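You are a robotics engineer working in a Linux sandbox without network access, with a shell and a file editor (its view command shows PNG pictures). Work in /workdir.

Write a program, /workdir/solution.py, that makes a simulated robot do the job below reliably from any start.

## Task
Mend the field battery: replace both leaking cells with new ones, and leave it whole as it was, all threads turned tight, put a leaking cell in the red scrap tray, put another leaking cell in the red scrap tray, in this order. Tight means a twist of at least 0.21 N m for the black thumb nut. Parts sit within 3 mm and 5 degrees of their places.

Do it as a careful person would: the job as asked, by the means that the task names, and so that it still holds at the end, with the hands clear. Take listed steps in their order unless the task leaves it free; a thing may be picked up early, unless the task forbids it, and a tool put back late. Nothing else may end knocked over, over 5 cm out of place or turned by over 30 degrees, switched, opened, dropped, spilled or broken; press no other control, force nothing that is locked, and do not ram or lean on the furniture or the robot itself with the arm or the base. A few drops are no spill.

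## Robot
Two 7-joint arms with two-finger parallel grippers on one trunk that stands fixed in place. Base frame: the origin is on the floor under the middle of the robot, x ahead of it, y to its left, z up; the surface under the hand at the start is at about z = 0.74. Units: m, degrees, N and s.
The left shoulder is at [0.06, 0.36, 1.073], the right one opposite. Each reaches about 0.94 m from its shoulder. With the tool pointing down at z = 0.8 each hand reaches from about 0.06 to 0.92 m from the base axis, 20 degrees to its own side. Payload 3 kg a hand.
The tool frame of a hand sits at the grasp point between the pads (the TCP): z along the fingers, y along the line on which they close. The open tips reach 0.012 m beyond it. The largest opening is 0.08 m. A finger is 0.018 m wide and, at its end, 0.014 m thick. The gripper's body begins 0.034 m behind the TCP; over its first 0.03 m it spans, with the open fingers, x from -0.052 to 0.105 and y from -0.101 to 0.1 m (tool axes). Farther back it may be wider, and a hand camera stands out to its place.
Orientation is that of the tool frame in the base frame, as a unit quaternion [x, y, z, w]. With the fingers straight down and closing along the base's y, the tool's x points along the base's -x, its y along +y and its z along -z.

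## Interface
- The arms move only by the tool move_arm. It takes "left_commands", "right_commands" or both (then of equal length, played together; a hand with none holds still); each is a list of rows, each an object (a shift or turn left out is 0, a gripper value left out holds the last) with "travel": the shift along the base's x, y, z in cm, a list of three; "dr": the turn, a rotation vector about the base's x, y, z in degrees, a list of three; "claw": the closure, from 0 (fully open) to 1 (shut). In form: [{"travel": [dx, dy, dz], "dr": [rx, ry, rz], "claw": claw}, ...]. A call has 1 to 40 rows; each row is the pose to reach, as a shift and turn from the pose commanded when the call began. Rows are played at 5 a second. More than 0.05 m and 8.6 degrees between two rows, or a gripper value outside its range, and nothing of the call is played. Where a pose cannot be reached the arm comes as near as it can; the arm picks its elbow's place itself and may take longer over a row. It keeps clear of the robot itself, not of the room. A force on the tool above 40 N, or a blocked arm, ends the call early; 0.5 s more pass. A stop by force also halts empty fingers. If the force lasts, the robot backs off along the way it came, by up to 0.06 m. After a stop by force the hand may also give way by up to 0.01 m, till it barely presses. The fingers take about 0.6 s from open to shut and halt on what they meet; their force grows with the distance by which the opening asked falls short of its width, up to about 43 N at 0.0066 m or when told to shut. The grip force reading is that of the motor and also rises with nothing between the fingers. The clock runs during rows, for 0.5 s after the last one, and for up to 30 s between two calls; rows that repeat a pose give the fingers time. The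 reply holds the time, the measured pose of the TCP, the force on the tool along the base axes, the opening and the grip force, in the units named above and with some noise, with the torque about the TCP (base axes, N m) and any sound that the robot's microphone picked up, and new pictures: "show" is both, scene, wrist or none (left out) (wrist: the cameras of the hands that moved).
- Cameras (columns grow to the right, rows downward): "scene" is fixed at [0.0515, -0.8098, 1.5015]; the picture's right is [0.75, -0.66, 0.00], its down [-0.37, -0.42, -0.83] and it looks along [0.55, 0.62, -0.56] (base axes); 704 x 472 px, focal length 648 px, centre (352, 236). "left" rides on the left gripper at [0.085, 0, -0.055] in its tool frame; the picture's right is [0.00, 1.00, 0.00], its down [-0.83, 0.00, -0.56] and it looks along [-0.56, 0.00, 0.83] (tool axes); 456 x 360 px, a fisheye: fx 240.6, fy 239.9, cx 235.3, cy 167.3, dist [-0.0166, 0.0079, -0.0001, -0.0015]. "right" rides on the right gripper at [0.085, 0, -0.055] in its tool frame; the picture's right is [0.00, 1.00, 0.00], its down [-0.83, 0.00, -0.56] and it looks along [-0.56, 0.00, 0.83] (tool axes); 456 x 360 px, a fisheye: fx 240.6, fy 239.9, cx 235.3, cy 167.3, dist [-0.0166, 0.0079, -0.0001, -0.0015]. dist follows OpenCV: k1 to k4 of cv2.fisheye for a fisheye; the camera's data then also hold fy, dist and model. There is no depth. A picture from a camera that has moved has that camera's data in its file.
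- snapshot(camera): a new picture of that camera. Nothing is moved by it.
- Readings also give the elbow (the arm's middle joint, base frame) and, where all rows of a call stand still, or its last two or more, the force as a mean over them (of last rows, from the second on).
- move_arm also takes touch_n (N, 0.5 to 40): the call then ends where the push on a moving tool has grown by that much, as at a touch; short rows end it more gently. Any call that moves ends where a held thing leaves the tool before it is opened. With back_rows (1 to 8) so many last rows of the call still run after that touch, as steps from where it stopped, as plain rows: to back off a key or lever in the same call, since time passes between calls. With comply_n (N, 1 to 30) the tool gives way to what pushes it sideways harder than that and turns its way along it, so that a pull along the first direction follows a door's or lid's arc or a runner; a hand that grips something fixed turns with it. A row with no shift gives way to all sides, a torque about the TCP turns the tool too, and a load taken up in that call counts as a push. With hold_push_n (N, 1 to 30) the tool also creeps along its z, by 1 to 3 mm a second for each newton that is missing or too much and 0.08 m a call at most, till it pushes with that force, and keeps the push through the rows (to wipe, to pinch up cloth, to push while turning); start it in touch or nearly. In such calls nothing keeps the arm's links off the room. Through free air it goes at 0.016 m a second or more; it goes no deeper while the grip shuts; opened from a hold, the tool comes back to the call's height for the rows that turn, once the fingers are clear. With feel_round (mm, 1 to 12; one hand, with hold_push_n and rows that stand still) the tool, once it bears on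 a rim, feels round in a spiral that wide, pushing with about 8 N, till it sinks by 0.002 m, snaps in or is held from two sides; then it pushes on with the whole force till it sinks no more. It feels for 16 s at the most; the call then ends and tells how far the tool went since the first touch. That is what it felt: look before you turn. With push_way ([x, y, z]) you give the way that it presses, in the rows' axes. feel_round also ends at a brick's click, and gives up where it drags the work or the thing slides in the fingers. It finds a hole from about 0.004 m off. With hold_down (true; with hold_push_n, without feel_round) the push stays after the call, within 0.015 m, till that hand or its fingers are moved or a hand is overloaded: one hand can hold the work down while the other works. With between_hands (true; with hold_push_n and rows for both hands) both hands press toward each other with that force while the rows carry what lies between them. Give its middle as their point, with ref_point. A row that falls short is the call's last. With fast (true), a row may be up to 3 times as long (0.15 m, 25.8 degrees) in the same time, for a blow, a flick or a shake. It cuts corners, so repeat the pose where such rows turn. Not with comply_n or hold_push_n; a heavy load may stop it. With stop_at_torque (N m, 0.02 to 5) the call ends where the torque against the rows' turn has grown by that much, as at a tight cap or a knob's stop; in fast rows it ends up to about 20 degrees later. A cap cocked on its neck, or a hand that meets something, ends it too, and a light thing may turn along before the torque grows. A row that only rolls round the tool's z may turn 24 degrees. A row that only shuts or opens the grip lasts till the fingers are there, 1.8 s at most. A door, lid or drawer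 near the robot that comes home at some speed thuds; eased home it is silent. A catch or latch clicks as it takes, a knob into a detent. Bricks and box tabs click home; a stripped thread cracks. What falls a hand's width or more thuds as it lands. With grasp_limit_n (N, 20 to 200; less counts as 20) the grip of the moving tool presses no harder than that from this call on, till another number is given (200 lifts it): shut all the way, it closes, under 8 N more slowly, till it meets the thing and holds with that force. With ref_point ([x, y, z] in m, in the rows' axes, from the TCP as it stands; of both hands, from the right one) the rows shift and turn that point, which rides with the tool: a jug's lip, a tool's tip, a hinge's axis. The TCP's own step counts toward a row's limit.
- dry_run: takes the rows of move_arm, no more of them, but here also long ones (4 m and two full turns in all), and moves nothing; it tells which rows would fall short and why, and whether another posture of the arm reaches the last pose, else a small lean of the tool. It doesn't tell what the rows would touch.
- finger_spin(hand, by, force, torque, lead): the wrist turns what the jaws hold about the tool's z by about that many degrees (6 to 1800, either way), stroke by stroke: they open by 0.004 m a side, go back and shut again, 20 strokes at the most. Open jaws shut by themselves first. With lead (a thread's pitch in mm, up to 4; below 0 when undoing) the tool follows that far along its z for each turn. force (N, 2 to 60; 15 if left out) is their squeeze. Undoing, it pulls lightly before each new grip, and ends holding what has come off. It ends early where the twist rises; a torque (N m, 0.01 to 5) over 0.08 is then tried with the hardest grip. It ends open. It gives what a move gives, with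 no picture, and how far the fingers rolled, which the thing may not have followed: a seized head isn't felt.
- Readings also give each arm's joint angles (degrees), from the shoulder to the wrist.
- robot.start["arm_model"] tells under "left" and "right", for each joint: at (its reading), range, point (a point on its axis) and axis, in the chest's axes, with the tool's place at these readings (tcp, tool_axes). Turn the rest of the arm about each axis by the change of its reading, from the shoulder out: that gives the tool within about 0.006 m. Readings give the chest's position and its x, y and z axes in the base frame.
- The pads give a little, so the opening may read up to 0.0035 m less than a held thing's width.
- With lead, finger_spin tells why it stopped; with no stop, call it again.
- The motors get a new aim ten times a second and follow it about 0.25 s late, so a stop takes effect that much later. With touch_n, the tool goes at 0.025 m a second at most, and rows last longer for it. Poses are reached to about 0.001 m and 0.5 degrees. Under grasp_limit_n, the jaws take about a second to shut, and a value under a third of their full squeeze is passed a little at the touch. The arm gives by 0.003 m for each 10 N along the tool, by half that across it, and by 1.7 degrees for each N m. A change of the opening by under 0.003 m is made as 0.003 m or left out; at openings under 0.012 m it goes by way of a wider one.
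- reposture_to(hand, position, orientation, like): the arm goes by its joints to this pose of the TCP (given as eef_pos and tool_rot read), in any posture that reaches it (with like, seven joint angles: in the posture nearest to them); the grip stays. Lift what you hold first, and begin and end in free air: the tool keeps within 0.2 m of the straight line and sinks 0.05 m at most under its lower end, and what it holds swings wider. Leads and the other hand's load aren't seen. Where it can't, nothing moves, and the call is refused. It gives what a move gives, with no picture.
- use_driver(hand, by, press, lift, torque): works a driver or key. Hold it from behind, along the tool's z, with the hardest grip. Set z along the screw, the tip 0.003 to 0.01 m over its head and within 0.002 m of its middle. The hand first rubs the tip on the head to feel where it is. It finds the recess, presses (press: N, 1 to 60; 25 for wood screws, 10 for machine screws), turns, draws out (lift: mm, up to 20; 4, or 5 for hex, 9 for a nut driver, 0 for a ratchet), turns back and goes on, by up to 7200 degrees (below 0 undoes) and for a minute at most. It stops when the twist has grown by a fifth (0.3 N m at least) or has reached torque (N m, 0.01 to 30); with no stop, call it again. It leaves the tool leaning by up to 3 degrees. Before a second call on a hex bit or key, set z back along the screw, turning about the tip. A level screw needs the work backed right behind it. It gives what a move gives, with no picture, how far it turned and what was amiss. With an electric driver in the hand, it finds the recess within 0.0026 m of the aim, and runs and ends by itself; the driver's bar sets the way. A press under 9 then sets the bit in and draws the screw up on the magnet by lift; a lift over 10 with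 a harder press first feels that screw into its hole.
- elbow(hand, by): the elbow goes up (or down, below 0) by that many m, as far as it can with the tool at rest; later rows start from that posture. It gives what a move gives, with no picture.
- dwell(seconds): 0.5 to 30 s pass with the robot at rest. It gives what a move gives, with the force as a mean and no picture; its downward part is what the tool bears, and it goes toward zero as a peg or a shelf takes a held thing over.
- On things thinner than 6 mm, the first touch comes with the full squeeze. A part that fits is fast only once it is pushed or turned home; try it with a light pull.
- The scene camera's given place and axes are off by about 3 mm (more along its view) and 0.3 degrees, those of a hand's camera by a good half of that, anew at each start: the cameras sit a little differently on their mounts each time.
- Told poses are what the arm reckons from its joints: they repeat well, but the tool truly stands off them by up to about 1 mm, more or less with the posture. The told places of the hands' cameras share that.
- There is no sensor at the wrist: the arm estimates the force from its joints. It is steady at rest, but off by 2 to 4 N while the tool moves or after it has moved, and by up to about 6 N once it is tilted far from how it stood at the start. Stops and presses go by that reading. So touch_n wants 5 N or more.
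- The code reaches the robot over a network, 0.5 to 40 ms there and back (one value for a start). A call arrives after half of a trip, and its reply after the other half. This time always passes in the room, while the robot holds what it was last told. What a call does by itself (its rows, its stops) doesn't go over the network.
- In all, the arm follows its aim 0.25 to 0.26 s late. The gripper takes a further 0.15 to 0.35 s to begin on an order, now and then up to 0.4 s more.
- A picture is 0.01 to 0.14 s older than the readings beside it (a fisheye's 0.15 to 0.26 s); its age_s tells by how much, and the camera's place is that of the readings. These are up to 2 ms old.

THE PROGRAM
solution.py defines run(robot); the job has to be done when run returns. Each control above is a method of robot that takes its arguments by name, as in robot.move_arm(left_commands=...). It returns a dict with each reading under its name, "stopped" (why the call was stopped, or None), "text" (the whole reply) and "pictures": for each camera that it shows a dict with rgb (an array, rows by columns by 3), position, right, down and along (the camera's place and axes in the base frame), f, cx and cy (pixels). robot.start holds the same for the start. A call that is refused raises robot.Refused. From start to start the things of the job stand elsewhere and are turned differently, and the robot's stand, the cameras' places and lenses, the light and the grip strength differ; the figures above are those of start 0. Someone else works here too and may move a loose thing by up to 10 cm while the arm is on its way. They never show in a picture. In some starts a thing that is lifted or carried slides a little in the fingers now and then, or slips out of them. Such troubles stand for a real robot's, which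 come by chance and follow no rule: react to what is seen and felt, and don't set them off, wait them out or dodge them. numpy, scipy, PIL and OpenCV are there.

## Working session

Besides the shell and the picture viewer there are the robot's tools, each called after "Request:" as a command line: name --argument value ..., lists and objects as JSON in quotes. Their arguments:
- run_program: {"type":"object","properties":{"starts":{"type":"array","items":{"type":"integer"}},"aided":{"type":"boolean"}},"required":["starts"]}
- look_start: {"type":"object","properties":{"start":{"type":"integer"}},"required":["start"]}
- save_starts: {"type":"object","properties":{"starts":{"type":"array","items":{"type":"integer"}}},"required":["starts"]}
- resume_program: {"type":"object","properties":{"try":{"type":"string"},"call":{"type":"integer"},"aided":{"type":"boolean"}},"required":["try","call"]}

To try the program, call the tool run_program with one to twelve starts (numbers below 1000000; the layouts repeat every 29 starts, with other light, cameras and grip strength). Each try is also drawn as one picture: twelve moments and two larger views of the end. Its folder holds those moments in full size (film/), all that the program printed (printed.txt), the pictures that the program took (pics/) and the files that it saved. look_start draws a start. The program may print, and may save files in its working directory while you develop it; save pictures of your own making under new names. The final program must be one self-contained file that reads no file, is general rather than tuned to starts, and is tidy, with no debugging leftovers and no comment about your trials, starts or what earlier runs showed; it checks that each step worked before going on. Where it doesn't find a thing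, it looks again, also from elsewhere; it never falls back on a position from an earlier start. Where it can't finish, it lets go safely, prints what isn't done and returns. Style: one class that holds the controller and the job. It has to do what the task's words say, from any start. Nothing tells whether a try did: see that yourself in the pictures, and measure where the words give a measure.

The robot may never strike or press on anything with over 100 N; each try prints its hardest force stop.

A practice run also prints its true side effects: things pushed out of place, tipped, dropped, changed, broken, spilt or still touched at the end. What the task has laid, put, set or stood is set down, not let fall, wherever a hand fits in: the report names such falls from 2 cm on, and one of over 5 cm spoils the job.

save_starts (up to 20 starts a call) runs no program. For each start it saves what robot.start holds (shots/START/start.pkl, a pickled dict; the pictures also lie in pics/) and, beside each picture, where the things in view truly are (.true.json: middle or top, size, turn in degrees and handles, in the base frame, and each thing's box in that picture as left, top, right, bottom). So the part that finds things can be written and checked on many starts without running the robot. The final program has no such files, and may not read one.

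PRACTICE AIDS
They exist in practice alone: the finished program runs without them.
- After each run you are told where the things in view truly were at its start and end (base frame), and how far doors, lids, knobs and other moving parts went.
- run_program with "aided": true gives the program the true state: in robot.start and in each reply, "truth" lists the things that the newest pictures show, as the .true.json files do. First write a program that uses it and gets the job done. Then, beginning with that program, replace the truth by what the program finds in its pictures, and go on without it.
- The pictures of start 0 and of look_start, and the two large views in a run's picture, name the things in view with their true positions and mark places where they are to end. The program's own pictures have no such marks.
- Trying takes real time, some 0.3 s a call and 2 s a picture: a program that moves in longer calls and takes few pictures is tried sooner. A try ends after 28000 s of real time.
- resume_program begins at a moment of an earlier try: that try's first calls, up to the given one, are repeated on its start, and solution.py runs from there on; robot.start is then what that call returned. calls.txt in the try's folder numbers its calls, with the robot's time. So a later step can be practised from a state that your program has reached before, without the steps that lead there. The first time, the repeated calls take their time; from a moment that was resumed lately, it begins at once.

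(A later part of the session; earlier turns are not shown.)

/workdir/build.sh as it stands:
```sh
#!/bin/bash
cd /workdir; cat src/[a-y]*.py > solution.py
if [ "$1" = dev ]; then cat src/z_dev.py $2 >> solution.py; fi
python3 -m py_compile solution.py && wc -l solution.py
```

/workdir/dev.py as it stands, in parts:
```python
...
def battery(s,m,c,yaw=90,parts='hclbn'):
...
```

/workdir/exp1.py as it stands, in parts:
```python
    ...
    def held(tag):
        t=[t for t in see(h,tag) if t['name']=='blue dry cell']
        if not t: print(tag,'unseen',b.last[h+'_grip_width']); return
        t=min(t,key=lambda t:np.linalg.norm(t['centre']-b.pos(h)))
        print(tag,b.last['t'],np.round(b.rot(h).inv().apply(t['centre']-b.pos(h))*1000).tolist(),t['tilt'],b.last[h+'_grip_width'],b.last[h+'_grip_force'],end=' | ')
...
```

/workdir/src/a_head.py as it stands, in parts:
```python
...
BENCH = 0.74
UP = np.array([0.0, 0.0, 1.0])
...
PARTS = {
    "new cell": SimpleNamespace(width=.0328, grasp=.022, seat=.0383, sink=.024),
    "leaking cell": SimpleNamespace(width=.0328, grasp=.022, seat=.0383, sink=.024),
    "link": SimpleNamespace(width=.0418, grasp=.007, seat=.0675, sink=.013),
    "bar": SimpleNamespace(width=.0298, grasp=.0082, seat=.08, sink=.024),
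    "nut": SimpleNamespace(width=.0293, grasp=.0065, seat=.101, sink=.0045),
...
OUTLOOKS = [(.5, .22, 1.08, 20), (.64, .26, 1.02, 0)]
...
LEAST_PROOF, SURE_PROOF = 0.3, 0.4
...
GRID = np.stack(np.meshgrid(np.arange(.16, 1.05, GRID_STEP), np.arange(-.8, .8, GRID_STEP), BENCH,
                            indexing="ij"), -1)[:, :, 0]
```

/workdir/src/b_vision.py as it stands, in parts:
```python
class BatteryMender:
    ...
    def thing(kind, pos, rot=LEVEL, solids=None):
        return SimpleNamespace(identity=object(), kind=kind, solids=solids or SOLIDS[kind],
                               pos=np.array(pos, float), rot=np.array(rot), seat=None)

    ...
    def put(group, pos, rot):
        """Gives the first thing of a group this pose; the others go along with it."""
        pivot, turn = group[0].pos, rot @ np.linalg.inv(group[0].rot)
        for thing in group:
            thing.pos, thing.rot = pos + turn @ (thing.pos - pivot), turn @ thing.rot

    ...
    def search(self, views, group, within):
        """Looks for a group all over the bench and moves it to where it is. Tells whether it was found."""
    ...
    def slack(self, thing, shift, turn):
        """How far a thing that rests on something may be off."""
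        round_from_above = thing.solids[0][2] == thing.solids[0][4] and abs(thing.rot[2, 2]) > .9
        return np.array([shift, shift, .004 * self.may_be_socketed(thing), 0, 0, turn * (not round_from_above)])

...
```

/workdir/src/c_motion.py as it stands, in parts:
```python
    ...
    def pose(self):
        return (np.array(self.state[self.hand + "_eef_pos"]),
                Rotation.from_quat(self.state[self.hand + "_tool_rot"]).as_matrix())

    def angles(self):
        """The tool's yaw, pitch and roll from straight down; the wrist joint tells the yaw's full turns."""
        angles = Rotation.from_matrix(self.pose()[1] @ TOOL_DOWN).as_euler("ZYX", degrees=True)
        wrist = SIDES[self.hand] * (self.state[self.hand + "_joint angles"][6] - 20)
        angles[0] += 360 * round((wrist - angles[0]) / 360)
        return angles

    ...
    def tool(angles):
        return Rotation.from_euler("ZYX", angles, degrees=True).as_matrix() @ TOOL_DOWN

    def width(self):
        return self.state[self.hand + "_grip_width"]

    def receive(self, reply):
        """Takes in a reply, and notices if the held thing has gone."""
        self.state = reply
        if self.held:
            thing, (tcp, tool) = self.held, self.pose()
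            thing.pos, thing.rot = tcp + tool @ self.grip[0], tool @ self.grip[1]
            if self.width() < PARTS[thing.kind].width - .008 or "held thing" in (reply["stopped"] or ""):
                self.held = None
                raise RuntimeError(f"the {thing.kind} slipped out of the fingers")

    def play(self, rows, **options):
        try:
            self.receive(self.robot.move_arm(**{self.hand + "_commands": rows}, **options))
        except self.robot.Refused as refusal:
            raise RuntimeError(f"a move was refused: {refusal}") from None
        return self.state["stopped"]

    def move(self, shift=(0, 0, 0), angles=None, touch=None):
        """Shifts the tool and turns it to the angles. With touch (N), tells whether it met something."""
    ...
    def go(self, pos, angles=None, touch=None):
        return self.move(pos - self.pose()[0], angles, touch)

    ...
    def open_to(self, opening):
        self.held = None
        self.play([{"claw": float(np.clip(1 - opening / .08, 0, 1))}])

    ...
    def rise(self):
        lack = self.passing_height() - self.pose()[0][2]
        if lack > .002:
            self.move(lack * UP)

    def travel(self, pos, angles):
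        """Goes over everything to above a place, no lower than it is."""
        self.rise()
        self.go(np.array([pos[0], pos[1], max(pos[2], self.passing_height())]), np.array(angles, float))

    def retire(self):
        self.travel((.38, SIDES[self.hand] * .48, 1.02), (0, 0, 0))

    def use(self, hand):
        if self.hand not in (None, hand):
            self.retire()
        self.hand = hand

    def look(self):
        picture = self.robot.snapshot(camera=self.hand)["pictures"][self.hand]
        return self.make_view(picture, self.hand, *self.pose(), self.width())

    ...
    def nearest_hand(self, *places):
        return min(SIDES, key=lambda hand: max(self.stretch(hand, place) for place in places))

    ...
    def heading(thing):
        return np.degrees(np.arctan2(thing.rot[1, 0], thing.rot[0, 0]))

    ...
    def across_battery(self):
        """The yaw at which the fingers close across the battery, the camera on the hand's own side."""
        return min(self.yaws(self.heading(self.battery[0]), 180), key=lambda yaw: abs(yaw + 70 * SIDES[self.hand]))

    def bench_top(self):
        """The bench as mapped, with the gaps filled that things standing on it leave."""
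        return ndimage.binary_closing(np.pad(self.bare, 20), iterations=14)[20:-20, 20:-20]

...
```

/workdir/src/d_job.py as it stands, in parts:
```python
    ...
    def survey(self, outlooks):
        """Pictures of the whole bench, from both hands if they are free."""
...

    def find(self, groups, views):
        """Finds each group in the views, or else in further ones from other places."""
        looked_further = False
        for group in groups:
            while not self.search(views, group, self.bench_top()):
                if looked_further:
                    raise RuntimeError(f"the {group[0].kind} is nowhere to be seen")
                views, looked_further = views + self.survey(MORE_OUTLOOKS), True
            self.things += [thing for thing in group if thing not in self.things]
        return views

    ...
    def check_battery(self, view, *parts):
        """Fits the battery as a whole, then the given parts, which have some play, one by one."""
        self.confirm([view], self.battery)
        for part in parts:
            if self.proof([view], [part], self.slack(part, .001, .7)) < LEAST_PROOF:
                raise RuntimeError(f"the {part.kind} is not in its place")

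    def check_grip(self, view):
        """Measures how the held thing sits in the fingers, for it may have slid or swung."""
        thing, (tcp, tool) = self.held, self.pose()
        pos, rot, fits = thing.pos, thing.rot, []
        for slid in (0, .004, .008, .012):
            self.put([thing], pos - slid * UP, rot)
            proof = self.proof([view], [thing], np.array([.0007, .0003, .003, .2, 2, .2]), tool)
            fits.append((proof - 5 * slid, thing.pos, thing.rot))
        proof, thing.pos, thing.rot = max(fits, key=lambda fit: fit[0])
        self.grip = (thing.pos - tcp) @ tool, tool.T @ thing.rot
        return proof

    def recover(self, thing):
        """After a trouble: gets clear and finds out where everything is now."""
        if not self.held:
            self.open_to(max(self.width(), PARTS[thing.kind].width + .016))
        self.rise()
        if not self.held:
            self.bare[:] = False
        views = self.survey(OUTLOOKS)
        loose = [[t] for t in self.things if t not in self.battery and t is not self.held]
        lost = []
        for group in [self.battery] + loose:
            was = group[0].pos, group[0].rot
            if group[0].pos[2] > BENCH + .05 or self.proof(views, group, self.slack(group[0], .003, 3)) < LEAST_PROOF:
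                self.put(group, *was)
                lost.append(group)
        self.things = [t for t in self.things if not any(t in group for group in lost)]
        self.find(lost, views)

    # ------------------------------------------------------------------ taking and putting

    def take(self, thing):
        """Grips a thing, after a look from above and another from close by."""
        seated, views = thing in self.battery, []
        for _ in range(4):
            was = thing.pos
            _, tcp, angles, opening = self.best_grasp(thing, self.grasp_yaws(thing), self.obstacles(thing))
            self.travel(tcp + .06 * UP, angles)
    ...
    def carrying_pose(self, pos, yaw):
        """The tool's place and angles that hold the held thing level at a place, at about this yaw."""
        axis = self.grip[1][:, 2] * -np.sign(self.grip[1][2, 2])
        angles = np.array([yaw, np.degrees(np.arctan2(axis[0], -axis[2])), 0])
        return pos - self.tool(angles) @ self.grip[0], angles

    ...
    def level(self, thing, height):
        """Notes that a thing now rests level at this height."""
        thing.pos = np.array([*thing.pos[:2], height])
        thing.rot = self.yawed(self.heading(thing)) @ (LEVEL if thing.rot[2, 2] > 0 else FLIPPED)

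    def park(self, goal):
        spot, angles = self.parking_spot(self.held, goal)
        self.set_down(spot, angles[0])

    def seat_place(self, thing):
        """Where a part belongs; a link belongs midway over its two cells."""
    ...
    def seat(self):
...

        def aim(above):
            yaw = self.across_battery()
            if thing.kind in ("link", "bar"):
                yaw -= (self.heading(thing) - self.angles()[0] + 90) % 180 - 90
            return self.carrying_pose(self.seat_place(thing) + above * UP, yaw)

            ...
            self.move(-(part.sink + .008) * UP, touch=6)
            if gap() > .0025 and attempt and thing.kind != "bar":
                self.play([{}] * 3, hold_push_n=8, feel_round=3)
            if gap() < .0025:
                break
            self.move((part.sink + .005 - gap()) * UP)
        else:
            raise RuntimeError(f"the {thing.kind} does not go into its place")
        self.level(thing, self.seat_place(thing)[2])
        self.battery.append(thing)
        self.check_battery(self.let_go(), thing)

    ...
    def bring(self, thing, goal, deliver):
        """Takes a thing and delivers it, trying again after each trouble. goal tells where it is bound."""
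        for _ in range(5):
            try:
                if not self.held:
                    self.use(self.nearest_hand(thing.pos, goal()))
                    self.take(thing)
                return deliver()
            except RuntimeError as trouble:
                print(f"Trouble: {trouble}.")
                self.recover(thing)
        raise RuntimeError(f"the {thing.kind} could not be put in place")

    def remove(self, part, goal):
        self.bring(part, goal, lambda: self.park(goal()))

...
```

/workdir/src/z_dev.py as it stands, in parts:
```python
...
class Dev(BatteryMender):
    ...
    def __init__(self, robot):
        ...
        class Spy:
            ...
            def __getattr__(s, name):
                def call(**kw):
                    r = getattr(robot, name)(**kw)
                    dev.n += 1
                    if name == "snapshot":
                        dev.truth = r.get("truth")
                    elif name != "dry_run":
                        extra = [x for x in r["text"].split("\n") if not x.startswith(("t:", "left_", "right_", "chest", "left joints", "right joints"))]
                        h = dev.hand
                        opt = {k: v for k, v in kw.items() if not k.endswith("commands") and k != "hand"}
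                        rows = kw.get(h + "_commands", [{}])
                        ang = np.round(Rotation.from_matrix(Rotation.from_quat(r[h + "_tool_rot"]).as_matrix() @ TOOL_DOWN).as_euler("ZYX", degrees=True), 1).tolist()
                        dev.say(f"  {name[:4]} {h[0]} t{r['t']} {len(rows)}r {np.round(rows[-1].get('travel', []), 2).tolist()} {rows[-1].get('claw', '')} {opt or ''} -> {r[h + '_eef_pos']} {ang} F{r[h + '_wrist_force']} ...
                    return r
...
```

```bash
cd /workdir && python3 - <<'EOF'
import re
p='src/d_job.py'; s=open(p).read()

old=s[s.index('    def check_grip(self, view):'):s.index('    # ------------------------------------------------------------------ taking and putting')]
new='''    def check_grip(self, view):
        """Measures how the held thing sits in the fingers, for it may have slid or swung."""
        thing, (tcp, tool) = self.held, self.pose()
        pos, rot, fits = thing.pos, thing.rot, []
        for swing in (3,) if thing.kind == "bar" else (0, 3):
            for slid in (0, .004, .008, .012):
                self.put([thing], pos - slid * UP, rot)
                proof = self.proof([view], [thing], np.array([.0007, .0003, .003, 0, swing, .2]), tool)
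                fits.append((proof - 5 * slid - .025 * swing, thing.pos, thing.rot))
        proof, thing.pos, thing.rot = max(fits, key=lambda fit: fit[0])
        self.grip = (thing.pos - tcp) @ tool, tool.T @ thing.rot
        return proof

    def recover(self, thing):
        """After a trouble: frees the hand and finds out where everything is now."""
        if self.held:
            self.rise()
            self.park(thing.pos)
        self.open_to(max(self.width(), PARTS[thing.kind].width + .016))
        self.rise()
        views = self.survey(OUTLOOKS)
        lost = []
        for group in [self.battery] + [[t] for t in self.things if t not in self.battery]:
            was = group[0].pos, group[0].rot
            if was[0][2] > BENCH + .05 or self.proof(views, group, self.slack(group[0], .003, 3)) < LEAST_PROOF:
                self.put(group, *was)
                lost.append(group)
        for group in lost:
            if group[0] is not thing:
                self.search(views, group, self.around(group[0].pos, .16))
        if [thing] in lost:
            self.find([[thing]], views, self.around(thing.pos, .5))

    def around(self, pos, radius):
        """The part of the bench near a place where a thing can have got to."""
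        return self.bench_top(6) & (np.linalg.norm(GRID[..., :2] - pos[:2], axis=-1) < radius)

'''
s=s.replace(old,new)
s=s.replace('''    def find(self, groups, views):''','''    def find(self, groups, views, within=None):''')
s=s.replace('''while not self.search(views, group, self.bench_top()):''','''while not self.search(views, group, self.bench_top() if within is None else within):''')

old=s[s.index('        def aim(above):'):s.index('        self.level(thing, self.seat_place(thing)[2])')]
new='''        across = self.battery[0].rot[:, 1]
        aside = -.05 * across * np.sign(across[0]) * (thing.kind == "bar")    # the bar hides what is right below it

        def aim(above, off=0):
            yaw = self.across_battery()
            if thing.kind in ("link", "bar"):
                yaw -= (self.heading(thing) - self.angles()[0] + 90) % 180 - 90
            return self.carrying_pose(self.seat_place(thing) + above * UP + off, yaw)

        def check():
            view = self.look()
            self.check_grip(view)
            self.check_battery(view)

        def gap():
            return thing.pos[2] - self.seat_place(thing)[2] + abs(thing.rot[2, 0]) * thing.solids[0][2]

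        self.travel(*aim(0, aside))
        check()
        self.travel(*aim(0, aside))
        for attempt in range(4):
            if self.go(*aim(part.sink + .006, aside), touch=8) and gap() > part.sink + .012:
                raise RuntimeError(f"something is in the way of the {thing.kind}")
            check()
            self.go(*aim(part.sink + .005))
            self.move(-(part.sink + .01) * UP, touch=6)
            if gap() > .0025 and attempt and thing.kind != "bar":
                self.play([{}] * 3, hold_push_n=8, feel_round=3)
            self.check_grip(self.look())
            if gap() < .0025:
                break
            self.go(*self.carrying_pose(thing.pos * (1, 1, 0) + aim(part.sink + .006)[0] * UP, self.angles()[0]))
        else:
            raise RuntimeError(f"the {thing.kind} does not go into its place")
'''
s=s.replace(old,new)
s=s.replace('''            self.go(*self.carrying_pose(thing.pos * (1, 1, 0) + aim(part.sink + .006)[0] * UP, self.angles()[0]))
''','''            self.move((aim(part.sink + .006)[0] - self.pose()[0]) * UP)
''')
old=s[s.index('        for _ in range(5):\n            try:'):s.index('    def remove(self')]
new='''        for attempt in range(7):
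            try:
                if attempt:
                    self.recover(thing)
                self.use(self.nearest_hand(thing.pos, goal()))
                self.take(thing)
                return deliver()
            except RuntimeError as trouble:
                print(f"Trouble: {trouble}.")
        raise RuntimeError(f"the {thing.kind} could not be put in place")

'''
s=s.replace(old,new)
s=s.replace('''        self.retire()
        print("Not done''','''        try:
            if self.held:
                self.park(self.held.pos)
            self.retire()
        except RuntimeError as trouble:
            print(f"Trouble: {trouble}.")
        print("Not done''')
open(p,'w').write(s)
p='src/c_motion.py'; s=open(p).read()
s=s.replace('''    def bench_top(self):''','''    def bench_top(self, gaps=14):''').replace('iterations=14)[20:-20','iterations=gaps)[20:-20')
open(p,'w').write(s)
EOF
./build.sh dev; grep -n "def seat(self" -A48 src/d_job.py
```

```text
1166 solution.py
175:    def seat(self):
176-        """Puts the held part in its place on the battery."""
177-        thing = self.held
178-        part = PARTS[thing.kind]
179-
180-        across = self.battery[0].rot[:, 1]
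181-        aside = -.05 * across * np.sign(across[0]) * (thing.kind == "bar")    # the bar hides what is right below it
182-
183-        def aim(above, off=0):
184-            yaw = self.across_battery()
185-            if thing.kind in ("link", "bar"):
186-                yaw -= (self.heading(thing) - self.angles()[0] + 90) % 180 - 90
187-            return self.carrying_pose(self.seat_place(thing) + above * UP + off, yaw)
188-
189-        def check():
190-            view = self.look()
191-            self.check_grip(view)
192-            self.check_battery(view)
193-
194-        def gap():
195-            return thing.pos[2] - self.seat_place(thing)[2] + abs(thing.rot[2, 0]) * thing.solids[0][2]
196-
197-        self.travel(*aim(0, aside))
198-        check()
199-        self.travel(*aim(0, aside))
200-        for attempt in range(4):
201-            if self.go(*aim(part.sink + .006, aside), touch=8) and gap() > part.sink + .012:
202-                raise RuntimeError(f"something is in the way of the {thing.kind}")
203-            check()
204-            self.go(*aim(part.sink + .005))
205-            self.move(-(part.sink + .01) * UP, touch=6)
206-            if gap() > .0025 and attempt and thing.kind != "bar":
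207-                self.play([{}] * 3, hold_push_n=8, feel_round=3)
208-            self.check_grip(self.look())
209-            if gap() < .0025:
210-                break
211-            self.move((aim(part.sink + .006)[0] - self.pose()[0]) * UP)
212-        else:
213-            raise RuntimeError(f"the {thing.kind} does not go into its place")
214-        self.level(thing, self.seat_place(thing)[2])
215-        self.battery.append(thing)
216-        self.check_battery(self.let_go(), thing)
217-
218-    def scrap(self, tray):
219-        """Stands the held cell in the tray, clear of its walls and of what is in it."""
220-        thing = self.held
221-        yaw = self.angles()[0]
222-        for _ in range(3):
223-            was = tray.pos
```

```bash
cd /workdir && sed -i 's/            self.go(\*aim(part.sink + .005))$/            self.go(*aim(part.sink + .005), touch=8)/' src/d_job.py && ./build.sh dev
```

```text
1166 solution.py
```

Request:
run_program --starts '[2,7,8,9]' --aided true

```text
start 2: the program ran to its end; ended at 959 s after 620 calls; force stops 1, the hardest at 40 N; side effects: none; picture: runs/018_start2/film.png
truly, at the start (base frame, m): blue dry cell middle [0.635, 0.115, 0.778], turned -90.0 degrees; blue dry cell middle [0.635, 0.069, 0.778], turned -90.0 degrees; blue dry cell middle [0.701, -0.275, 0.77], turned -118.0 degrees; blue dry cell middle [0.589, -0.272, 0.776], turned -103.0 degrees; blue dry cell middle [0.635, -0.069, 0.778], turned -90.0 degrees; blue dry cell middle [0.635, -0.115, 0.778], turned -90.0 degrees; yellow cell link middle [0.635, 0.092, 0.819], turned -90.0 degrees; yellow cell link middle [0.635, 0.0, 0.819], turned -90.0 degrees; yellow cell link middle [0.635, -0.092, 0.819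], turned -90.0 degrees; clamp bar middle [0.635, 0.0, 0.82], turned -90.0 degrees; black thumb nut middle [0.635, 0.16, 0.833], turned -90.0 degrees; black thumb nut middle [0.635, -0.16, 0.833], turned -90.0 degrees; leaking cell middle [0.635, 0.023, 0.778], turned -90.0 degrees; leaking cell middle [0.635, -0.023, 0.778], turned -90.0 degrees; cells scrap top [0.662, 0.292, 0.744], turned -126.0 degrees; red scrap tray middle [0.662, 0.292, 0.76], turned -126.0 degrees
truly, at the end (base frame, m): blue dry cell middle [0.634, 0.115, 0.778], turned -91.0 degrees; blue dry cell middle [0.634, 0.069, 0.778], turned -91.0 degrees; blue dry cell middle [0.633, 0.024, 0.778], turned -164.0 degrees; blue dry cell middle [0.633, -0.022, 0.778], turned -89.0 degrees; blue dry cell middle [0.632, -0.069, 0.778], turned -91.0 degrees; blue dry cell middle [0.632, -0.115, 0.778], turned -90.0 degrees; yellow cell link middle [0.633, 0.092, 0.819], turned -91.0 degrees; yellow cell link middle [0.632, 0.001, 0.819], turned -91.0 degrees; yellow cell link middle [0.632, -0.091, 0.819], turned -91.0 degrees; clamp bar middle [0.632, 0.001, 0.82], turned -90.0 degrees; black thumb nut middle [0.634, 0.16, 0.833], turned -8.0 degrees; black thumb nut middle [0.632, -0.16, 0.833], turned -151.0 degrees; leaking cell middle [0.675, 0.317, 0.774], turned -105.0 degrees; leaking cell middle [0.643, 0.272, 0.774], turned -45.0 degrees; cells scrap top [0.662, 0.292, 0.744], turned -126.0 degrees; spare cell block middle [0.582, -0.303, 0.755], turned -103.0 degrees
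Trouble: the bar does not go into its place.
A nut is tight at 0.32 N m.
A nut is tight at 0.39 N m.
The battery is mended and both cells are in the tray.
t 958.8 cpu 34

start 7: the program ran to its end; ended at 524 s after 336 calls; force stops 0; side effects: none; picture: runs/018_start7/film.png
truly, at the start (base frame, m): blue dry cell middle [0.635, 0.065, 0.778], turned -90.0 degrees; blue dry cell middle [0.635, 0.019, 0.778], turned -90.0 degrees; blue dry cell middle [0.467, -0.303, 0.77], turned -91.0 degrees; blue dry cell middle [0.744, -0.337, 0.776], turned -68.0 degrees; blue dry cell middle [0.635, -0.119, 0.778], turned -90.0 degrees; blue dry cell middle [0.635, -0.165, 0.778], turned -90.0 degrees; yellow cell link middle [0.635, 0.042, 0.819], turned -90.0 degrees; yellow cell link middle [0.635, -0.05, 0.819], turned -90.0 degrees; yellow cell link middle [0.635, -0.142, 0.819], turned -90.0 degrees; clamp bar middle [0.635, -0.05, 0.82], turned -90.0 degrees; black thumb nut middle [0.635, 0.11, 0.833], turned -90.0 degrees; black thumb nut middle [0.635, -0.21, 0.833], turned -90.0 degrees; leaking cell middle [0.635, -0.027, 0.778], turned -90.0 degrees; leaking cell middle [0.635, -0.073, 0.778], turned -90.0 degrees; cells scrap top [0.668, 0.286, 0.744], turned -84.0 degrees; red scrap tray middle [0.668, 0.286, 0.76], turned -84.0 degrees
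truly, at the end (base frame, m): blue dry cell middle [0.634, 0.065, 0.778], turned -90.0 degrees; blue dry cell middle [0.634, 0.019, 0.778], turned -90.0 degrees; blue dry cell middle [0.467, -0.303, 0.77], turned -91.0 degrees; blue dry cell middle [0.744, -0.337, 0.776], turned -68.0 degrees; blue dry cell middle [0.634, -0.119, 0.778], turned -90.0 degrees; blue dry cell middle [0.634, -0.165, 0.778], turned -90.0 degrees; yellow cell link middle [0.634, 0.042, 0.819], turned -90.0 degrees; yellow cell link middle [0.474, 0.213, 0.758], turned -87.0 degrees; yellow cell link middle [0.634, -0.142, 0.819], turned -90.0 degrees; clamp bar middle [0.449, -0.049, 0.746], turned -90.0 degrees; black thumb nut middle [0.527, 0.111, 0.748], turned -99.0 degrees; black thumb nut middle [0.529, -0.16, 0.748], turned 123.0 degrees; leaking cell middle [0.634, -0.027, 0.778], turned -90.0 degrees; leaking cell middle [0.461, 0.426, 0.756], turned 109.0 degrees; cells scrap top [0.668, 0.286, 0.744], turned -84.0 degrees; red scrap tray middle [0.668, 0.286, 0.76], turned -84.0 degrees
Trouble: the leaking cell slipped out of the fingers.
Trouble: something is in the way to the leaking cell.
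Trouble: something is in the way to the leaking cell.
Trouble: something is in the way to the leaking cell.
Trouble: something is in the way to the leaking cell.
Trouble: something is in the way to the leaking cell.
Trouble: something is in the way to the leaking cell.
Giving up: the leaking cell could not be put in place.
Not done: mend the battery; put a leaking cell in the tray; put another leaking cell in the tray.
t 523.6 cpu 22

start 8: the program ran to its end; ended at 1009 s after 660 calls; force stops 0; side effects: none; picture: runs/018_start8/film.png
truly, at the start (base frame, m): blue dry cell middle [0.685, 0.115, 0.778], turned -90.0 degrees; blue dry cell middle [0.685, 0.069, 0.778], turned -90.0 degrees; blue dry cell middle [0.789, -0.229, 0.77], turned -92.0 degrees; blue dry cell middle [0.631, -0.26, 0.776], turned -119.0 degrees; blue dry cell middle [0.685, -0.069, 0.778], turned -90.0 degrees; blue dry cell middle [0.685, -0.115, 0.778], turned -90.0 degrees; yellow cell link middle [0.685, 0.092, 0.819], turned -90.0 degrees; yellow cell link middle [0.685, 0.0, 0.819], turned -90.0 degrees; yellow cell link middle [0.685, -0.092, 0.819], turned -90.0 degrees; clamp bar middle [0.685, 0.0, 0.82], turned -90.0 degrees; black thumb nut middle [0.685, 0.16, 0.833], turned -90.0 degrees; black thumb nut middle [0.685, -0.16, 0.833], turned -90.0 degrees; leaking cell middle [0.685, 0.023, 0.778], turned -90.0 degrees; leaking cell middle [0.685, -0.023, 0.778], turned -90.0 degrees; cells scrap top [0.597, 0.307, 0.744], turned -65.0 degrees; red scrap tray middle [0.597, 0.307, 0.76], turned -65.0 degrees
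truly, at the end (base frame, m): blue dry cell middle [0.686, 0.114, 0.778], turned -91.0 degrees; blue dry cell middle [0.685, 0.068, 0.778], turned -91.0 degrees; blue dry cell middle [0.684, 0.022, 0.778], turned -106.0 degrees; blue dry cell middle [0.683, -0.024, 0.778], turned -89.0 degrees; blue dry cell middle [0.682, -0.07, 0.778], turned -91.0 degrees; blue dry cell middle [0.681, -0.116, 0.778], turned -91.0 degrees; yellow cell link middle [0.686, 0.091, 0.819], turned -92.0 degrees; yellow cell link middle [0.684, -0.001, 0.819], turned -91.0 degrees; yellow cell link middle [0.682, -0.093, 0.819], turned -91.0 degrees; clamp bar middle [0.684, -0.001, 0.82], turned -91.0 degrees; black thumb nut middle [0.686, 0.159, 0.833], turned 167.0 degrees; black thumb nut middle [0.68, -0.161, 0.833], turned 50.0 degrees; leaking cell middle [0.584, 0.336, 0.774], turned -45.0 degrees; leaking cell middle [0.607, 0.287, 0.774], turned -86.0 degrees; cells scrap top [0.597, 0.307, 0.744], turned -65.0 degrees; red scrap tray middle [0.597, 0.307, 0.76], turned -65.0 degrees
Trouble: the new cell is not in its place.
Trouble: the new cell is not in its place.
Trouble: the bar slipped out of the fingers.
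A nut is tight at 0.33 N m.
A nut is tight at 0.28 N m.
The battery is mended and both cells are in the tray.
t 1008.7 cpu 40

start 9: the program ran to its end; ended at 850 s after 553 calls; force stops 0; side effects: none; picture: runs/018_start9/film.png
truly, at the start (base frame, m): blue dry cell middle [0.585, 0.115, 0.778], turned -90.0 degrees; blue dry cell middle [0.585, 0.069, 0.778], turned -90.0 degrees; blue dry cell middle [0.716, -0.344, 0.77], turned 138.0 degrees; blue dry cell middle [0.688, -0.192, 0.776], turned -107.0 degrees; blue dry cell middle [0.585, -0.069, 0.778], turned -90.0 degrees; blue dry cell middle [0.585, -0.115, 0.778], turned -90.0 degrees; yellow cell link middle [0.585, 0.092, 0.819], turned -90.0 degrees; yellow cell link middle [0.585, 0.0, 0.819], turned -90.0 degrees; yellow cell link middle [0.585, -0.092, 0.819], turned -90.0 degrees; clamp bar middle [0.585, 0.0, 0.82], turned -90.0 degrees; black thumb nut middle [0.585, 0.16, 0.833], turned -90.0 degrees; black thumb nut middle [0.585, -0.16, 0.833], turned -90.0 degrees; leaking cell middle [0.585, 0.023, 0.778], turned -90.0 degrees; leaking cell middle [0.585, -0.023, 0.778], turned -90.0 degrees; cells scrap top [0.71, 0.235, 0.744], turned -102.0 degrees; red scrap tray middle [0.71, 0.235, 0.76], turned -102.0 degrees
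truly, at the end (base frame, m): blue dry cell middle [0.586, 0.115, 0.778], turned -91.0 degrees; blue dry cell middle [0.585, 0.07, 0.778], turned -91.0 degrees; blue dry cell middle [0.584, 0.024, 0.778], turned 93.0 degrees; blue dry cell middle [0.585, -0.022, 0.778], turned -47.0 degrees; blue dry cell middle [0.584, -0.068, 0.778], turned -90.0 degrees; blue dry cell middle [0.584, -0.114, 0.778], turned -91.0 degrees; yellow cell link middle [0.585, 0.093, 0.819], turned -91.0 degrees; yellow cell link middle [0.585, 0.002, 0.819], turned -89.0 degrees; yellow cell link middle [0.584, -0.091, 0.819], turned -91.0 degrees; clamp bar middle [0.584, 0.001, 0.82], turned -91.0 degrees; black thumb nut middle [0.586, 0.161, 0.833], turned -3.0 degrees; black thumb nut middle [0.583, -0.159, 0.833], turned -150.0 degrees; leaking cell middle [0.717, 0.265, 0.774], turned -60.0 degrees; leaking cell middle [0.705, 0.213, 0.774], turned -91.0 degrees; cells scrap top [0.71, 0.235, 0.744], turned -102.0 degrees
A nut is tight at 0.36 N m.
A nut is tight at 0.30 N m.
The battery is mended and both cells are in the tray.
t 850.4 cpu 28
```

View /workdir/runs/018_start9/film.png

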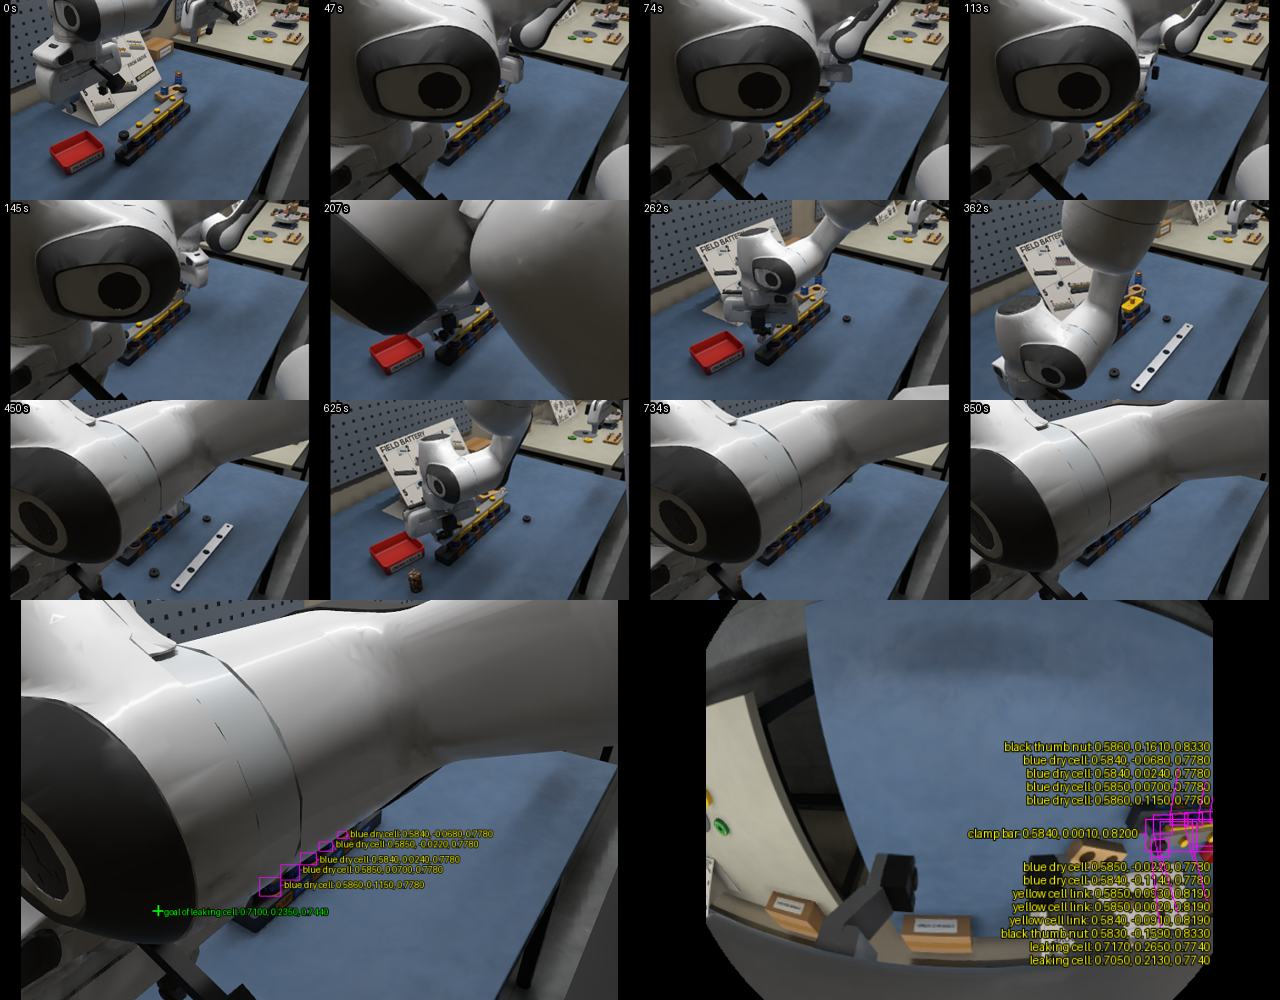

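```bash
cd /workdir
awk '/seat  bar/{f=1} f' runs/018_start2/log.txt | cut -c1-210 | head -75
```

```text
332 seat  bar [right] t526.0
333   move r t527.5 5r [13.65, 0.04, -0.0]   -> [0.585, -0.0, 0.8737] [89.9, -0.2, -0.2] F[0.3, 0.8, -2.6] T-0.01 w0.0298 j7 -55.6 ['stops so far: 1, the hardest at 40 N']
334   look #71
334   grip bar 0.69 [-0.2, -0.1, 7.0] pitch 0.4 err [0.1, -0.7, 0.7] tilt 0
334   fit holder 0.74 at [0.6336, -0.0, 0.74] h90.1 moved [-0.7, 0.1, 0.0] 
335   move r t529.0 2r [-0.15, 0.01, 0.12]   -> [0.5839, 0.0007, 0.8753] [89.8, 0.6, 0.1] F[-0.3, 0.3, -2.9] T-0.02 w0.0298 j7 -55.1 ['stops so far: 1, the hardest at 40 N']
336   move r t530.4 4r [-0.04, -0.06, -1.83]  {'touch_n': 8} -> [0.5836, -0.0001, 0.8571] [89.8, 0.6, 0.1] F[0.4, 1.1, -2.0] T0.2 w0.0298 j7 -55.1 ['stops so far: 1, the hardest at 40 N']
337   look #72
337   grip bar 0.71 [-0.2, -0.1, 7.0] pitch 0.6 err [-0.3, -1.0, 1.1] tilt 1
337   fit holder 0.76 at [0.6342, 0.0005, 0.74] h90.2 moved [0.7, 0.5, 0.0] 
338   move r t533.7 11r [5.05, 0.05, -0.11]  {'touch_n': 8} -> [0.6337, 0.0005, 0.856] [89.8, 0.6, 0.1] F[-1.4, 0.8, -2.5] T-0.04 w0.0298 j7 -57.4 ['stops so far: 1, the hardest at 40 N']
339   move r t535.7 7r [-0.0, -0.0, -3.4]  {'touch_n': 6} -> [0.6343, -0.0001, 0.8281] [90.0, 0.4, 0.1] F[-0.5, -0.1, -2.1] T-0.11 w0.0298 j7 -57.5 ['stops so far: 1, the hardest at 40 N', "stopped in row 7 (ri
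340   look #73
340   grip bar 0.48 [0.4, 0.1, 6.7] pitch 1.1 err [-0.8, -1.6, 1.4] tilt 0
341   move r t537.1 2r [0.0, 0.0, 2.86]   -> [0.6338, -0.0001, 0.8566] [90.2, 0.4, 0.1] F[0.4, 0.6, -1.0] T0.11 w0.0298 j7 -57.6 ['stops so far: 1, the hardest at 40 N']
342   move r t539.6 10r [-4.95, 0.14, 0.01]  {'touch_n': 8} -> [0.5838, 0.0016, 0.8568] [90.2, 1.1, -0.2] F[0.4, 1.4, -3.7] T0.0 w0.0298 j7 -54.0 ['stops so far: 1, the hardest at 40 N']
343   look #74
343   grip bar 0.73 [0.2, 0.1, 7.2] pitch 0.8 err [-0.3, -0.7, 0.6] tilt 1
343   fit holder 0.78 at [0.6339, 0.0, 0.74] h90.0 moved [-0.3, -0.4, 0.0] 
344   move r t542.9 11r [5.02, -0.13, -0.06]  {'touch_n': 8} -> [0.634, -0.0001, 0.8558] [89.9, 1.1, 0.2] F[-1.1, 1.1, -3.1] T-0.05 w0.0298 j7 -56.6 ['stops so far: 1, the hardest at 40 N']
345   move r t545.0 7r [-0.0, -0.0, -3.4]  {'touch_n': 6} -> [0.6347, 0.0002, 0.8282] [89.8, 0.6, 0.1] F[-0.9, 0.8, -2.2] T0.01 w0.0298 j7 -56.8 ['stops so far: 1, the hardest at 40 N', "stopped in row 7 (right
346   look #75
346   grip bar 0.43 [0.5, -0.1, 6.9] pitch 1.2 err [-0.3, -1.4, 1.3] tilt 0
347   move r t546.4 2r [-0.0, 0.0, 2.86]   -> [0.6341, 0.0005, 0.8563] [90.0, 1.0, 0.3] F[0.1, 0.2, -2.1] T-0.03 w0.0298 j7 -56.5 ['stops so far: 1, the hardest at 40 N']
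348   move r t549.1 11r [-5.03, 0.05, 0.05]  {'touch_n': 8} -> [0.584, 0.0014, 0.8572] [90.0, 1.3, -0.2] F[-0.8, 0.4, -2.1] T-0.11 w0.0298 j7 -53.2 ['stops so far: 1, the hardest at 40 N']
349   look #76
349   grip bar 0.69 [-0.1, 0.0, 7.1] pitch 1.2 err [-0.0, -0.7, 1.1] tilt 1
349   fit holder 0.75 at [0.634, 0.0006, 0.74] h89.7 moved [0.1, 0.5, 0.0] 
350   move r t552.4 11r [5.01, -0.07, -0.11]  {'touch_n': 8} -> [0.6342, 0.0003, 0.8563] [90.0, 1.3, -0.2] F[-2.7, -0.1, -3.4] T0.06 w0.0298 j7 -55.9 ['stops so far: 1, the hardest at 40 N']
351   move r t554.5 7r [-0.0, -0.0, -3.4]  {'touch_n': 6} -> [0.6345, 0.0001, 0.8281] [90.0, 1.0, 0.0] F[0.4, 1.9, 0.1] T0.08 w0.0298 j7 -55.9 ['stops so far: 1, the hardest at 40 N', "stopped in row 7 (right h
352   look #77
352   grip bar 0.42 [0.0, 0.1, 6.9] pitch 1.5 err [-0.6, -1.0, 1.2] tilt 0
353   move r t555.8 2r [-0.0, 0.0, 2.88]   -> [0.6336, -0.0003, 0.8572] [89.8, 1.0, -0.0] F[-1.2, 2.0, -3.2] T-0.11 w0.0298 j7 -55.9 ['stops so far: 1, the hardest at 40 N']
354   move r t558.4 10r [-4.95, 0.14, -0.03]  {'touch_n': 8} -> [0.5847, 0.0023, 0.8567] [90.0, 1.4, 0.1] F[0.7, 1.3, -4.2] T-0.02 w0.0298 j7 -52.7 ['stops so far: 1, the hardest at 40 N']
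355   look #78
355   grip bar 0.69 [-0.1, -0.1, 7.3] pitch 1.5 err [-0.2, -0.8, 0.4] tilt 1
355   fit holder 0.77 at [0.6343, 0.0002, 0.74] h89.7 moved [0.3, -0.3, 0.0] 
356   move r t561.5 10r [4.95, -0.19, -0.04]  {'touch_n': 8} -> [0.6339, -0.0003, 0.8561] [89.8, 1.7, -0.2] F[-1.3, 1.6, -2.4] T-0.07 w0.0298 j7 -55.0 ['stops so far: 1, the hardest at 40 N']
357   move r t563.6 7r [-0.0, -0.0, -3.4]  {'touch_n': 6} -> [0.6344, 0.0001, 0.8282] [89.8, 1.5, -0.2] F[-0.4, -0.1, -2.4] T0.0 w0.0298 j7 -54.9 ['stops so far: 1, the hardest at 40 N', "stopped in row 7 (righ
358   look #79
358   grip bar 0.43 [0.4, -0.1, 6.6] pitch 2.1 err [-0.5, -1.5, 1.6] tilt 0
359   move r t564.9 2r [-0.0, 0.0, 2.84]   -> [0.6339, -0.0, 0.8565] [89.8, 1.9, -0.0] F[0.1, -0.2, -1.8] T0.07 w0.0298 j7 -54.7 ['stops so far: 1, the hardest at 40 N']
359 !! seat: the bar does not go into its place
359 recover bar bar [right] t564.9
360   move r t565.9 2r [0.0, 0.0, 1.65]   -> [0.6339, -0.0002, 0.8725] [89.8, 1.9, -0.0] F[-0.1, -0.7, -2.1] T0.03 w0.0298 j7 -54.8 ['stops so far: 1, the hardest at 40 N']
360 park  bar [right] t565.9
361   move r t567.6 6r [-18.6, 0.09, 0.05]   -> [0.4476, 0.0006, 0.8738] [89.8, 1.9, -0.0] F[0.8, -0.1, -3.0] T0.03 w0.0298 j7 -42.6 ['stops so far: 1, the hardest at 40 N']
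362   look #80
362   grip bar 0.69 [0.0, -0.0, 8.6] pitch 1.4 err [-0.4, -0.7, -0.8] tilt 1
363   move r t572.5 20r [0.04, -0.03, -9.92]  {'touch_n': 8} -> [0.4484, 0.0005, 0.7741] [89.9, 1.5, -0.2] F[0.2, 0.1, -0.5] T0.0 w0.0298 j7 -41.0 ['stops so far: 1, the hardest at 40 N']
364   move r t574.3 7r [-0.0, -0.0, -3.2]  {'touch_n': 6} -> [0.4486, 0.0007, 0.7541] [89.9, 1.5, -0.1] F[-0.9, -0.7, -1.2] T-0.07 w0.0298 j7 -40.6 ['stops so far: 1, the hardest at 40 N', "stopped in row 6 (ri
365   move r t575.5 1r [] 0.4275  -> [0.4486, 0.0007, 0.7542] [89.9, 1.5, -0.1] F[-0.9, -0.7, 1.5] T-0.06 w0.0459 j7 -40.6 ['stops so far: 1, the hardest at 40 N']
366   move r t576.4 2r [0.0, 0.0, 3.0]   -> [0.4488, 0.0002, 0.7844] [89.9, 1.5, -0.2] F[-0.7, 0.8, -0.2] T0.0 w0.0459 j7 -41.1 ['stops so far: 1, the hardest at 40 N']
367   look #81
367   fit bar 0.92 at [0.4489, 0.0002, 0.746] h89.7 moved [0.3, -0.2, 0.0] err [-0.1, -0.8, 0.0] tilt 0
368   move r t577.3 1r [] 0.42625  -> [0.4488, 0.0003, 0.7842] [89.9, 1.5, -0.1] F[-0.7, 0.7, -0.2] T0.01 w0.0459 j7 -41.1 ['stops so far: 1, the hardest at 40 N']
369   move r t578.6 4r [0.0, 0.0, 8.78]   -> [0.4484, 0.0001, 0.8719] [89.9, 1.5, -0.1] F[1.9, 1.3, 0.5] T0.06 w0.0459 j7 -43.0 ['stops so far: 1, the hardest at 40 N']
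370   move r t579.8 1r [] 0.0  -> [0.4485, 0.0001, 0.8718] [89.9, 1.5, -0.1] F[1.9, 1.3, 0.4] T0.07 w0.08 j7 -43.0 ['stops so far: 1, the hardest at 40 N']
371   move r t582.9 13r [5.15, -22.01, 20.82]   -> [0.4997, -0.2193, 1.0803] [-0.4, 19.8, -0.2] F[0.6, 0.1, -0.5] T0.12 w0.08 j7 14.8 ['stops so far: 1, the hardest at 40 N']
372   look #82
373   move r t584.5 5r [14.03, -4.07, -6.03]   -> [0.6405, -0.2609, 1.0202] [0.2, 0.2, 0.0] F[-1.0, 0.3, 2.0] T0.06 w0.08 j7 8.0 ['stops so far: 1, the hardest at 40 N']
374   look #83
375   move r t587.1 10r [-26.05, -21.91, -0.02]   -> [0.379, -0.4793, 1.0198] [-0.2, -0.2, 0.2] F[0.3, 0.6, 0.6] T-0.01 w0.08 j7 -6.6 ['stops so far: 1, the hardest at 40 N']
376   move l t588.5 1r [] 0.0  -> [0.3801, 0.4795, 1.0195] [-0.3, 0.0, 0.0] F[0.1, 0.3, -1.0] T0.1 w0.0796 j7 -11.8 ['stops so far: 1, the hardest at 40 N']
377   move l t590.9 9r [11.99, -25.95, 6.05]   -> [0.4999, 0.2195, 1.0803] [0.2, 19.9, 0.0] F[0.9, 1.0, -0.8] T0.03 w0.0796 j7 14.0 ['stops so far: 1, the hardest at 40 N']
378   look #84
379   move l t592.5 5r [14.01, 4.05, -6.03]   -> [0.6397, 0.2607, 1.0194] [-0.2, 0.1, 0.2] F[0.0, 0.4, 0.4] T0.03 w0.0796 j7 9.8 ['stops so far: 1, the hardest at 40 N']
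380   look #85
380   fit holder 0.73 at [0.6344, 0.0005, 0.74] h89.9 moved [0.1, 0.3, 0.0] 
380   fit leaking cell 0.93 at [0.5259, 0.3523, 0.7705] h45.1 moved [-1.1, 0.0, 0.0] err [-0.1, -0.7, 0.5] tilt 180
380   fit leaking cell 0.83 at [0.5441, 0.4656, 0.7705] h0.0 moved [-0.5, 0.4, 0.0] err [-0.9, 0.6, 0.5] tilt 0
380   fit bar 0.92 at [0.4478, 0.0008, 0.746] h89.9 moved [-1.1, 0.6, 0.0] err [-1.2, -0.2, 0.0] tilt 0
380   fit nut 0.71 at [0.528, -0.1277, 0.7475] h-150.8 moved [-0.3, -0.0, 0.0] err [0.0, -0.7, -0.5] tilt 0
380   fit nut 0.77 at [0.526, 0.1277, 0.7475] h-20.2 moved [-1.1, 0.3, 0.0] err [-1.0, -0.3, -0.5] tilt 0
380   fit tray 0.52 at [0.6607, 0.2931, 0.76] h52.3 moved [-2.5, 0.2, 0.0] err [-1.3, 1.1, 0.0] tilt 0
```

```bash
cd /workdir && python3 - <<'EOF'
p='src/z_dev.py'; s=open(p).read()
s=s.replace('''"left joints", "right joints"))]''','''"left joints", "right joints", "stops so far"))]''')
open(p,'w').write(s)
EOF
n=$(grep -n "stops so far" runs/018_start2/log.txt | head -1 | cut -d: -f1); sed -n "$((n-8)),$((n+4))p" runs/018_start2/log.txt | cut -c1-420; echo; n=$(grep -n "!!" runs/018_start7/log.txt | head -1 | cut -d: -f1); sed -n "$((n-8)),$((n+1))p" runs/018_start7/log.txt | cut -c1-330; grep -v "^[0-9]*   \(move\|look\)" runs/018_start7/log.txt | grep -A14 -m1 "^[0-9]* recover" | cut -c1-170
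```

```text
186   fit link 0.76 at [0.6352, 0.0007, 0.8074] h89.6 moved [0.1, 0.2, -0.1] err [0.2, 0.7, -0.1] tilt 0
187   move r t323.2 4r [0.0, 0.0, 1.7]  {'touch_n': 25} -> [0.6345, 0.0005, 0.8317] [89.6, -0.1, 0.1] F[0.7, -1.1, 0.6] T0.03 w0.0415 j7 -51.8 
188   move r t324.4 3r [0.0, 0.0, 4.24]   -> [0.6347, 0.0002, 0.8745] [89.6, 0.0, 0.0] F[-1.7, -0.2, -0.7] T0.01 w0.0415 j7 -52.3 
188 park  link [right] t324.4
189   move r t327.0 10r [-23.48, 25.57, -0.04]   -> [0.4002, 0.2561, 0.8741] [90.2, -0.2, 0.3] F[-1.7, -0.5, -0.7] T-0.03 w0.0415 j7 -21.8 
190   look #31
190   grip link 0.78 [-0.6, -0.0, 8.3] pitch -0.1 err [0.2, 0.7, -0.7] tilt 0
191   move r t332.0 20r [-0.02, -0.07, -9.93]  {'touch_n': 8} -> [0.4001, 0.255, 0.7744] [89.0, -0.2, 0.0] F[-1.8, -0.2, 0.6] T-0.01 w0.0415 j7 -20.3 
192   move r t333.8 7r [-0.0, -0.0, -3.2]  {'touch_n': 6} -> [0.4006, 0.2547, 0.7535] [89.0, 0.0, 0.0] F[-0.8, -0.2, -0.5] T0.06 w0.0415 j7 -20.2 ['stops so far: 1, the hardest at 40 N', 'stopped in row 7 (right hand): the force on the tool passed its limit at 40 N (the readings are from after the stop); the commanded pose is now the measured one']
193   move r t334.9 1r [] 0.2775000000000001  -> [0.4006, 0.2547, 0.7535] [89.0, 0.0, 0.0] F[-0.9, -0.2, -0.3] T0.05 w0.0576 j7 -20.2 ['stops so far: 1, the hardest at 40 N']
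194   move r t335.9 2r [0.0, 0.0, 3.0]   -> [0.4004, 0.2554, 0.7834] [89.0, 0.0, 0.0] F[0.1, 0.1, 1.3] T0.12 w0.0576 j7 -20.4 ['stops so far: 1, the hardest at 40 N']
195   look #32
195   fit link 0.86 at [0.4014, 0.2549, 0.7465] h88.9 moved [0.8, -0.4, 0.0] err [0.4, -0.1, -0.0] tilt 0

204   move l t345.1 6r [0.07, -0.09, -2.76]  {'touch_n': 8} -> [0.6345, -0.0723, 0.8] [-89.8, -0.2, -0.1] F[-0.5, 0.7, 2.0] T0.02 w0.0568 j7 -61.8 
205   move l t346.7 1r [] 1.0 {'grasp_limit_n': 200} -> [0.6345, -0.0724, 0.8004] [-89.8, -0.2, -0.0] F[-0.6, 1.1, 1.9] T0.0 w0.0331 j7 -61.8 
206   look #35
206   fit leaking cell 0.73 at [0.6346, -0.0717, 0.7783] h-0.2 moved [0.1, 0.5, -0.0] err [0.6, 1.3, -0.7] tilt 180
207   move l t348.5 6r [0.0, 0.0, 2.8]  {'touch_n': 25} -> [0.6349, -0.0728, 0.828] [-89.8, -0.2, -0.1] F[-0.1, 0.0, 0.6] T-0.01 w0.0331 j7 -61.3 
208   move l t349.8 4r [0.0, 0.0, 8.34]   -> [0.6349, -0.0724, 0.9122] [-89.8, -0.2, -0.0] F[2.0, -0.2, -0.9] T-0.26 w0.0331 j7 -60.6 
208 park  leaking cell [left] t349.8
209   move l t352.7 13r [-10.7, 45.57, -0.08]   -> [0.5336, 0.358, 0.9111] [-90.0, 0.0, -0.2] F[0.8, 0.5, 0.7] T-0.13 w0.0 j7 -91.9 ['heard: thud', 'stopped in row 12 (left hand): the held thing left the tool; the commanded pose is now the measured one']
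209 !! park: the leaking cell slipped out of the fingers
209 recover leaking cell  [left] t352.7
209 recover leaking cell  [left] t352.7
221   fit holder 0.62 at [0.6326, -0.0485, 0.74] h90.2 moved [-1.8, 1.1, 0.0] 
221   fit link 0.49 at [0.4726, 0.2236, 0.7465] h89.9 moved [-5.8, 0.0, 0.0] err [-1.4, 10.6, -0.0] tilt 0
221   fit bar 0.92 at [0.4471, -0.0482, 0.746] h90.4 moved [-1.2, -0.9, 0.0] err [-1.9, 0.8, 0.0] tilt 0
221   fit nut 0.78 at [0.5276, -0.1592, 0.7475] h-150.2 moved [-0.9, 0.5, 0.0] err [-1.4, 0.8, -0.5] tilt 0
221   fit nut 0.58 at [0.5271, 0.1111, 0.7475] h-20.5 moved [-1.2, 0.1, 0.0] err [0.1, 0.1, -0.5] tilt 0
221   fit tray 0.41 at [0.6664, 0.2889, 0.76] h96.2 moved [-3.5, -0.0, 0.0] 
221   fit new cell 0.67 at [0.7457, -0.3371, 0.7715] h0.0 moved [-1.2, 0.0, -0.6] err [1.7, -0.1, -4.5] tilt 180
221   fit new cell 0.86 at [0.4659, -0.3009, 0.7721] h0.0 moved [-1.8, -0.7, -1.0] err [-1.1, 2.1, 2.1] tilt 0
221 search leaking cell True [0.4598, 0.4244, 0.7565] up -0.0 err [-1.2, 0.4, -0.5] tilt 90 1.1s
222 take leaking cell  [left] t371.9
225   fit leaking cell 0.71 at [0.4593, 0.4241, 0.7565] h110.5 moved [-0.5, -0.3, 0.0] err [-1.7, 0.1, -0.5] tilt 90
228   fit leaking cell 0.71 at [0.4589, 0.4238, 0.7565] h110.4 moved [-0.4, -0.3, 0.0] err [-2.1, -0.2, -0.5] tilt 90
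229 !! take: something is in the way to the leaking cell
229 recover leaking cell  [left] t381.5
```

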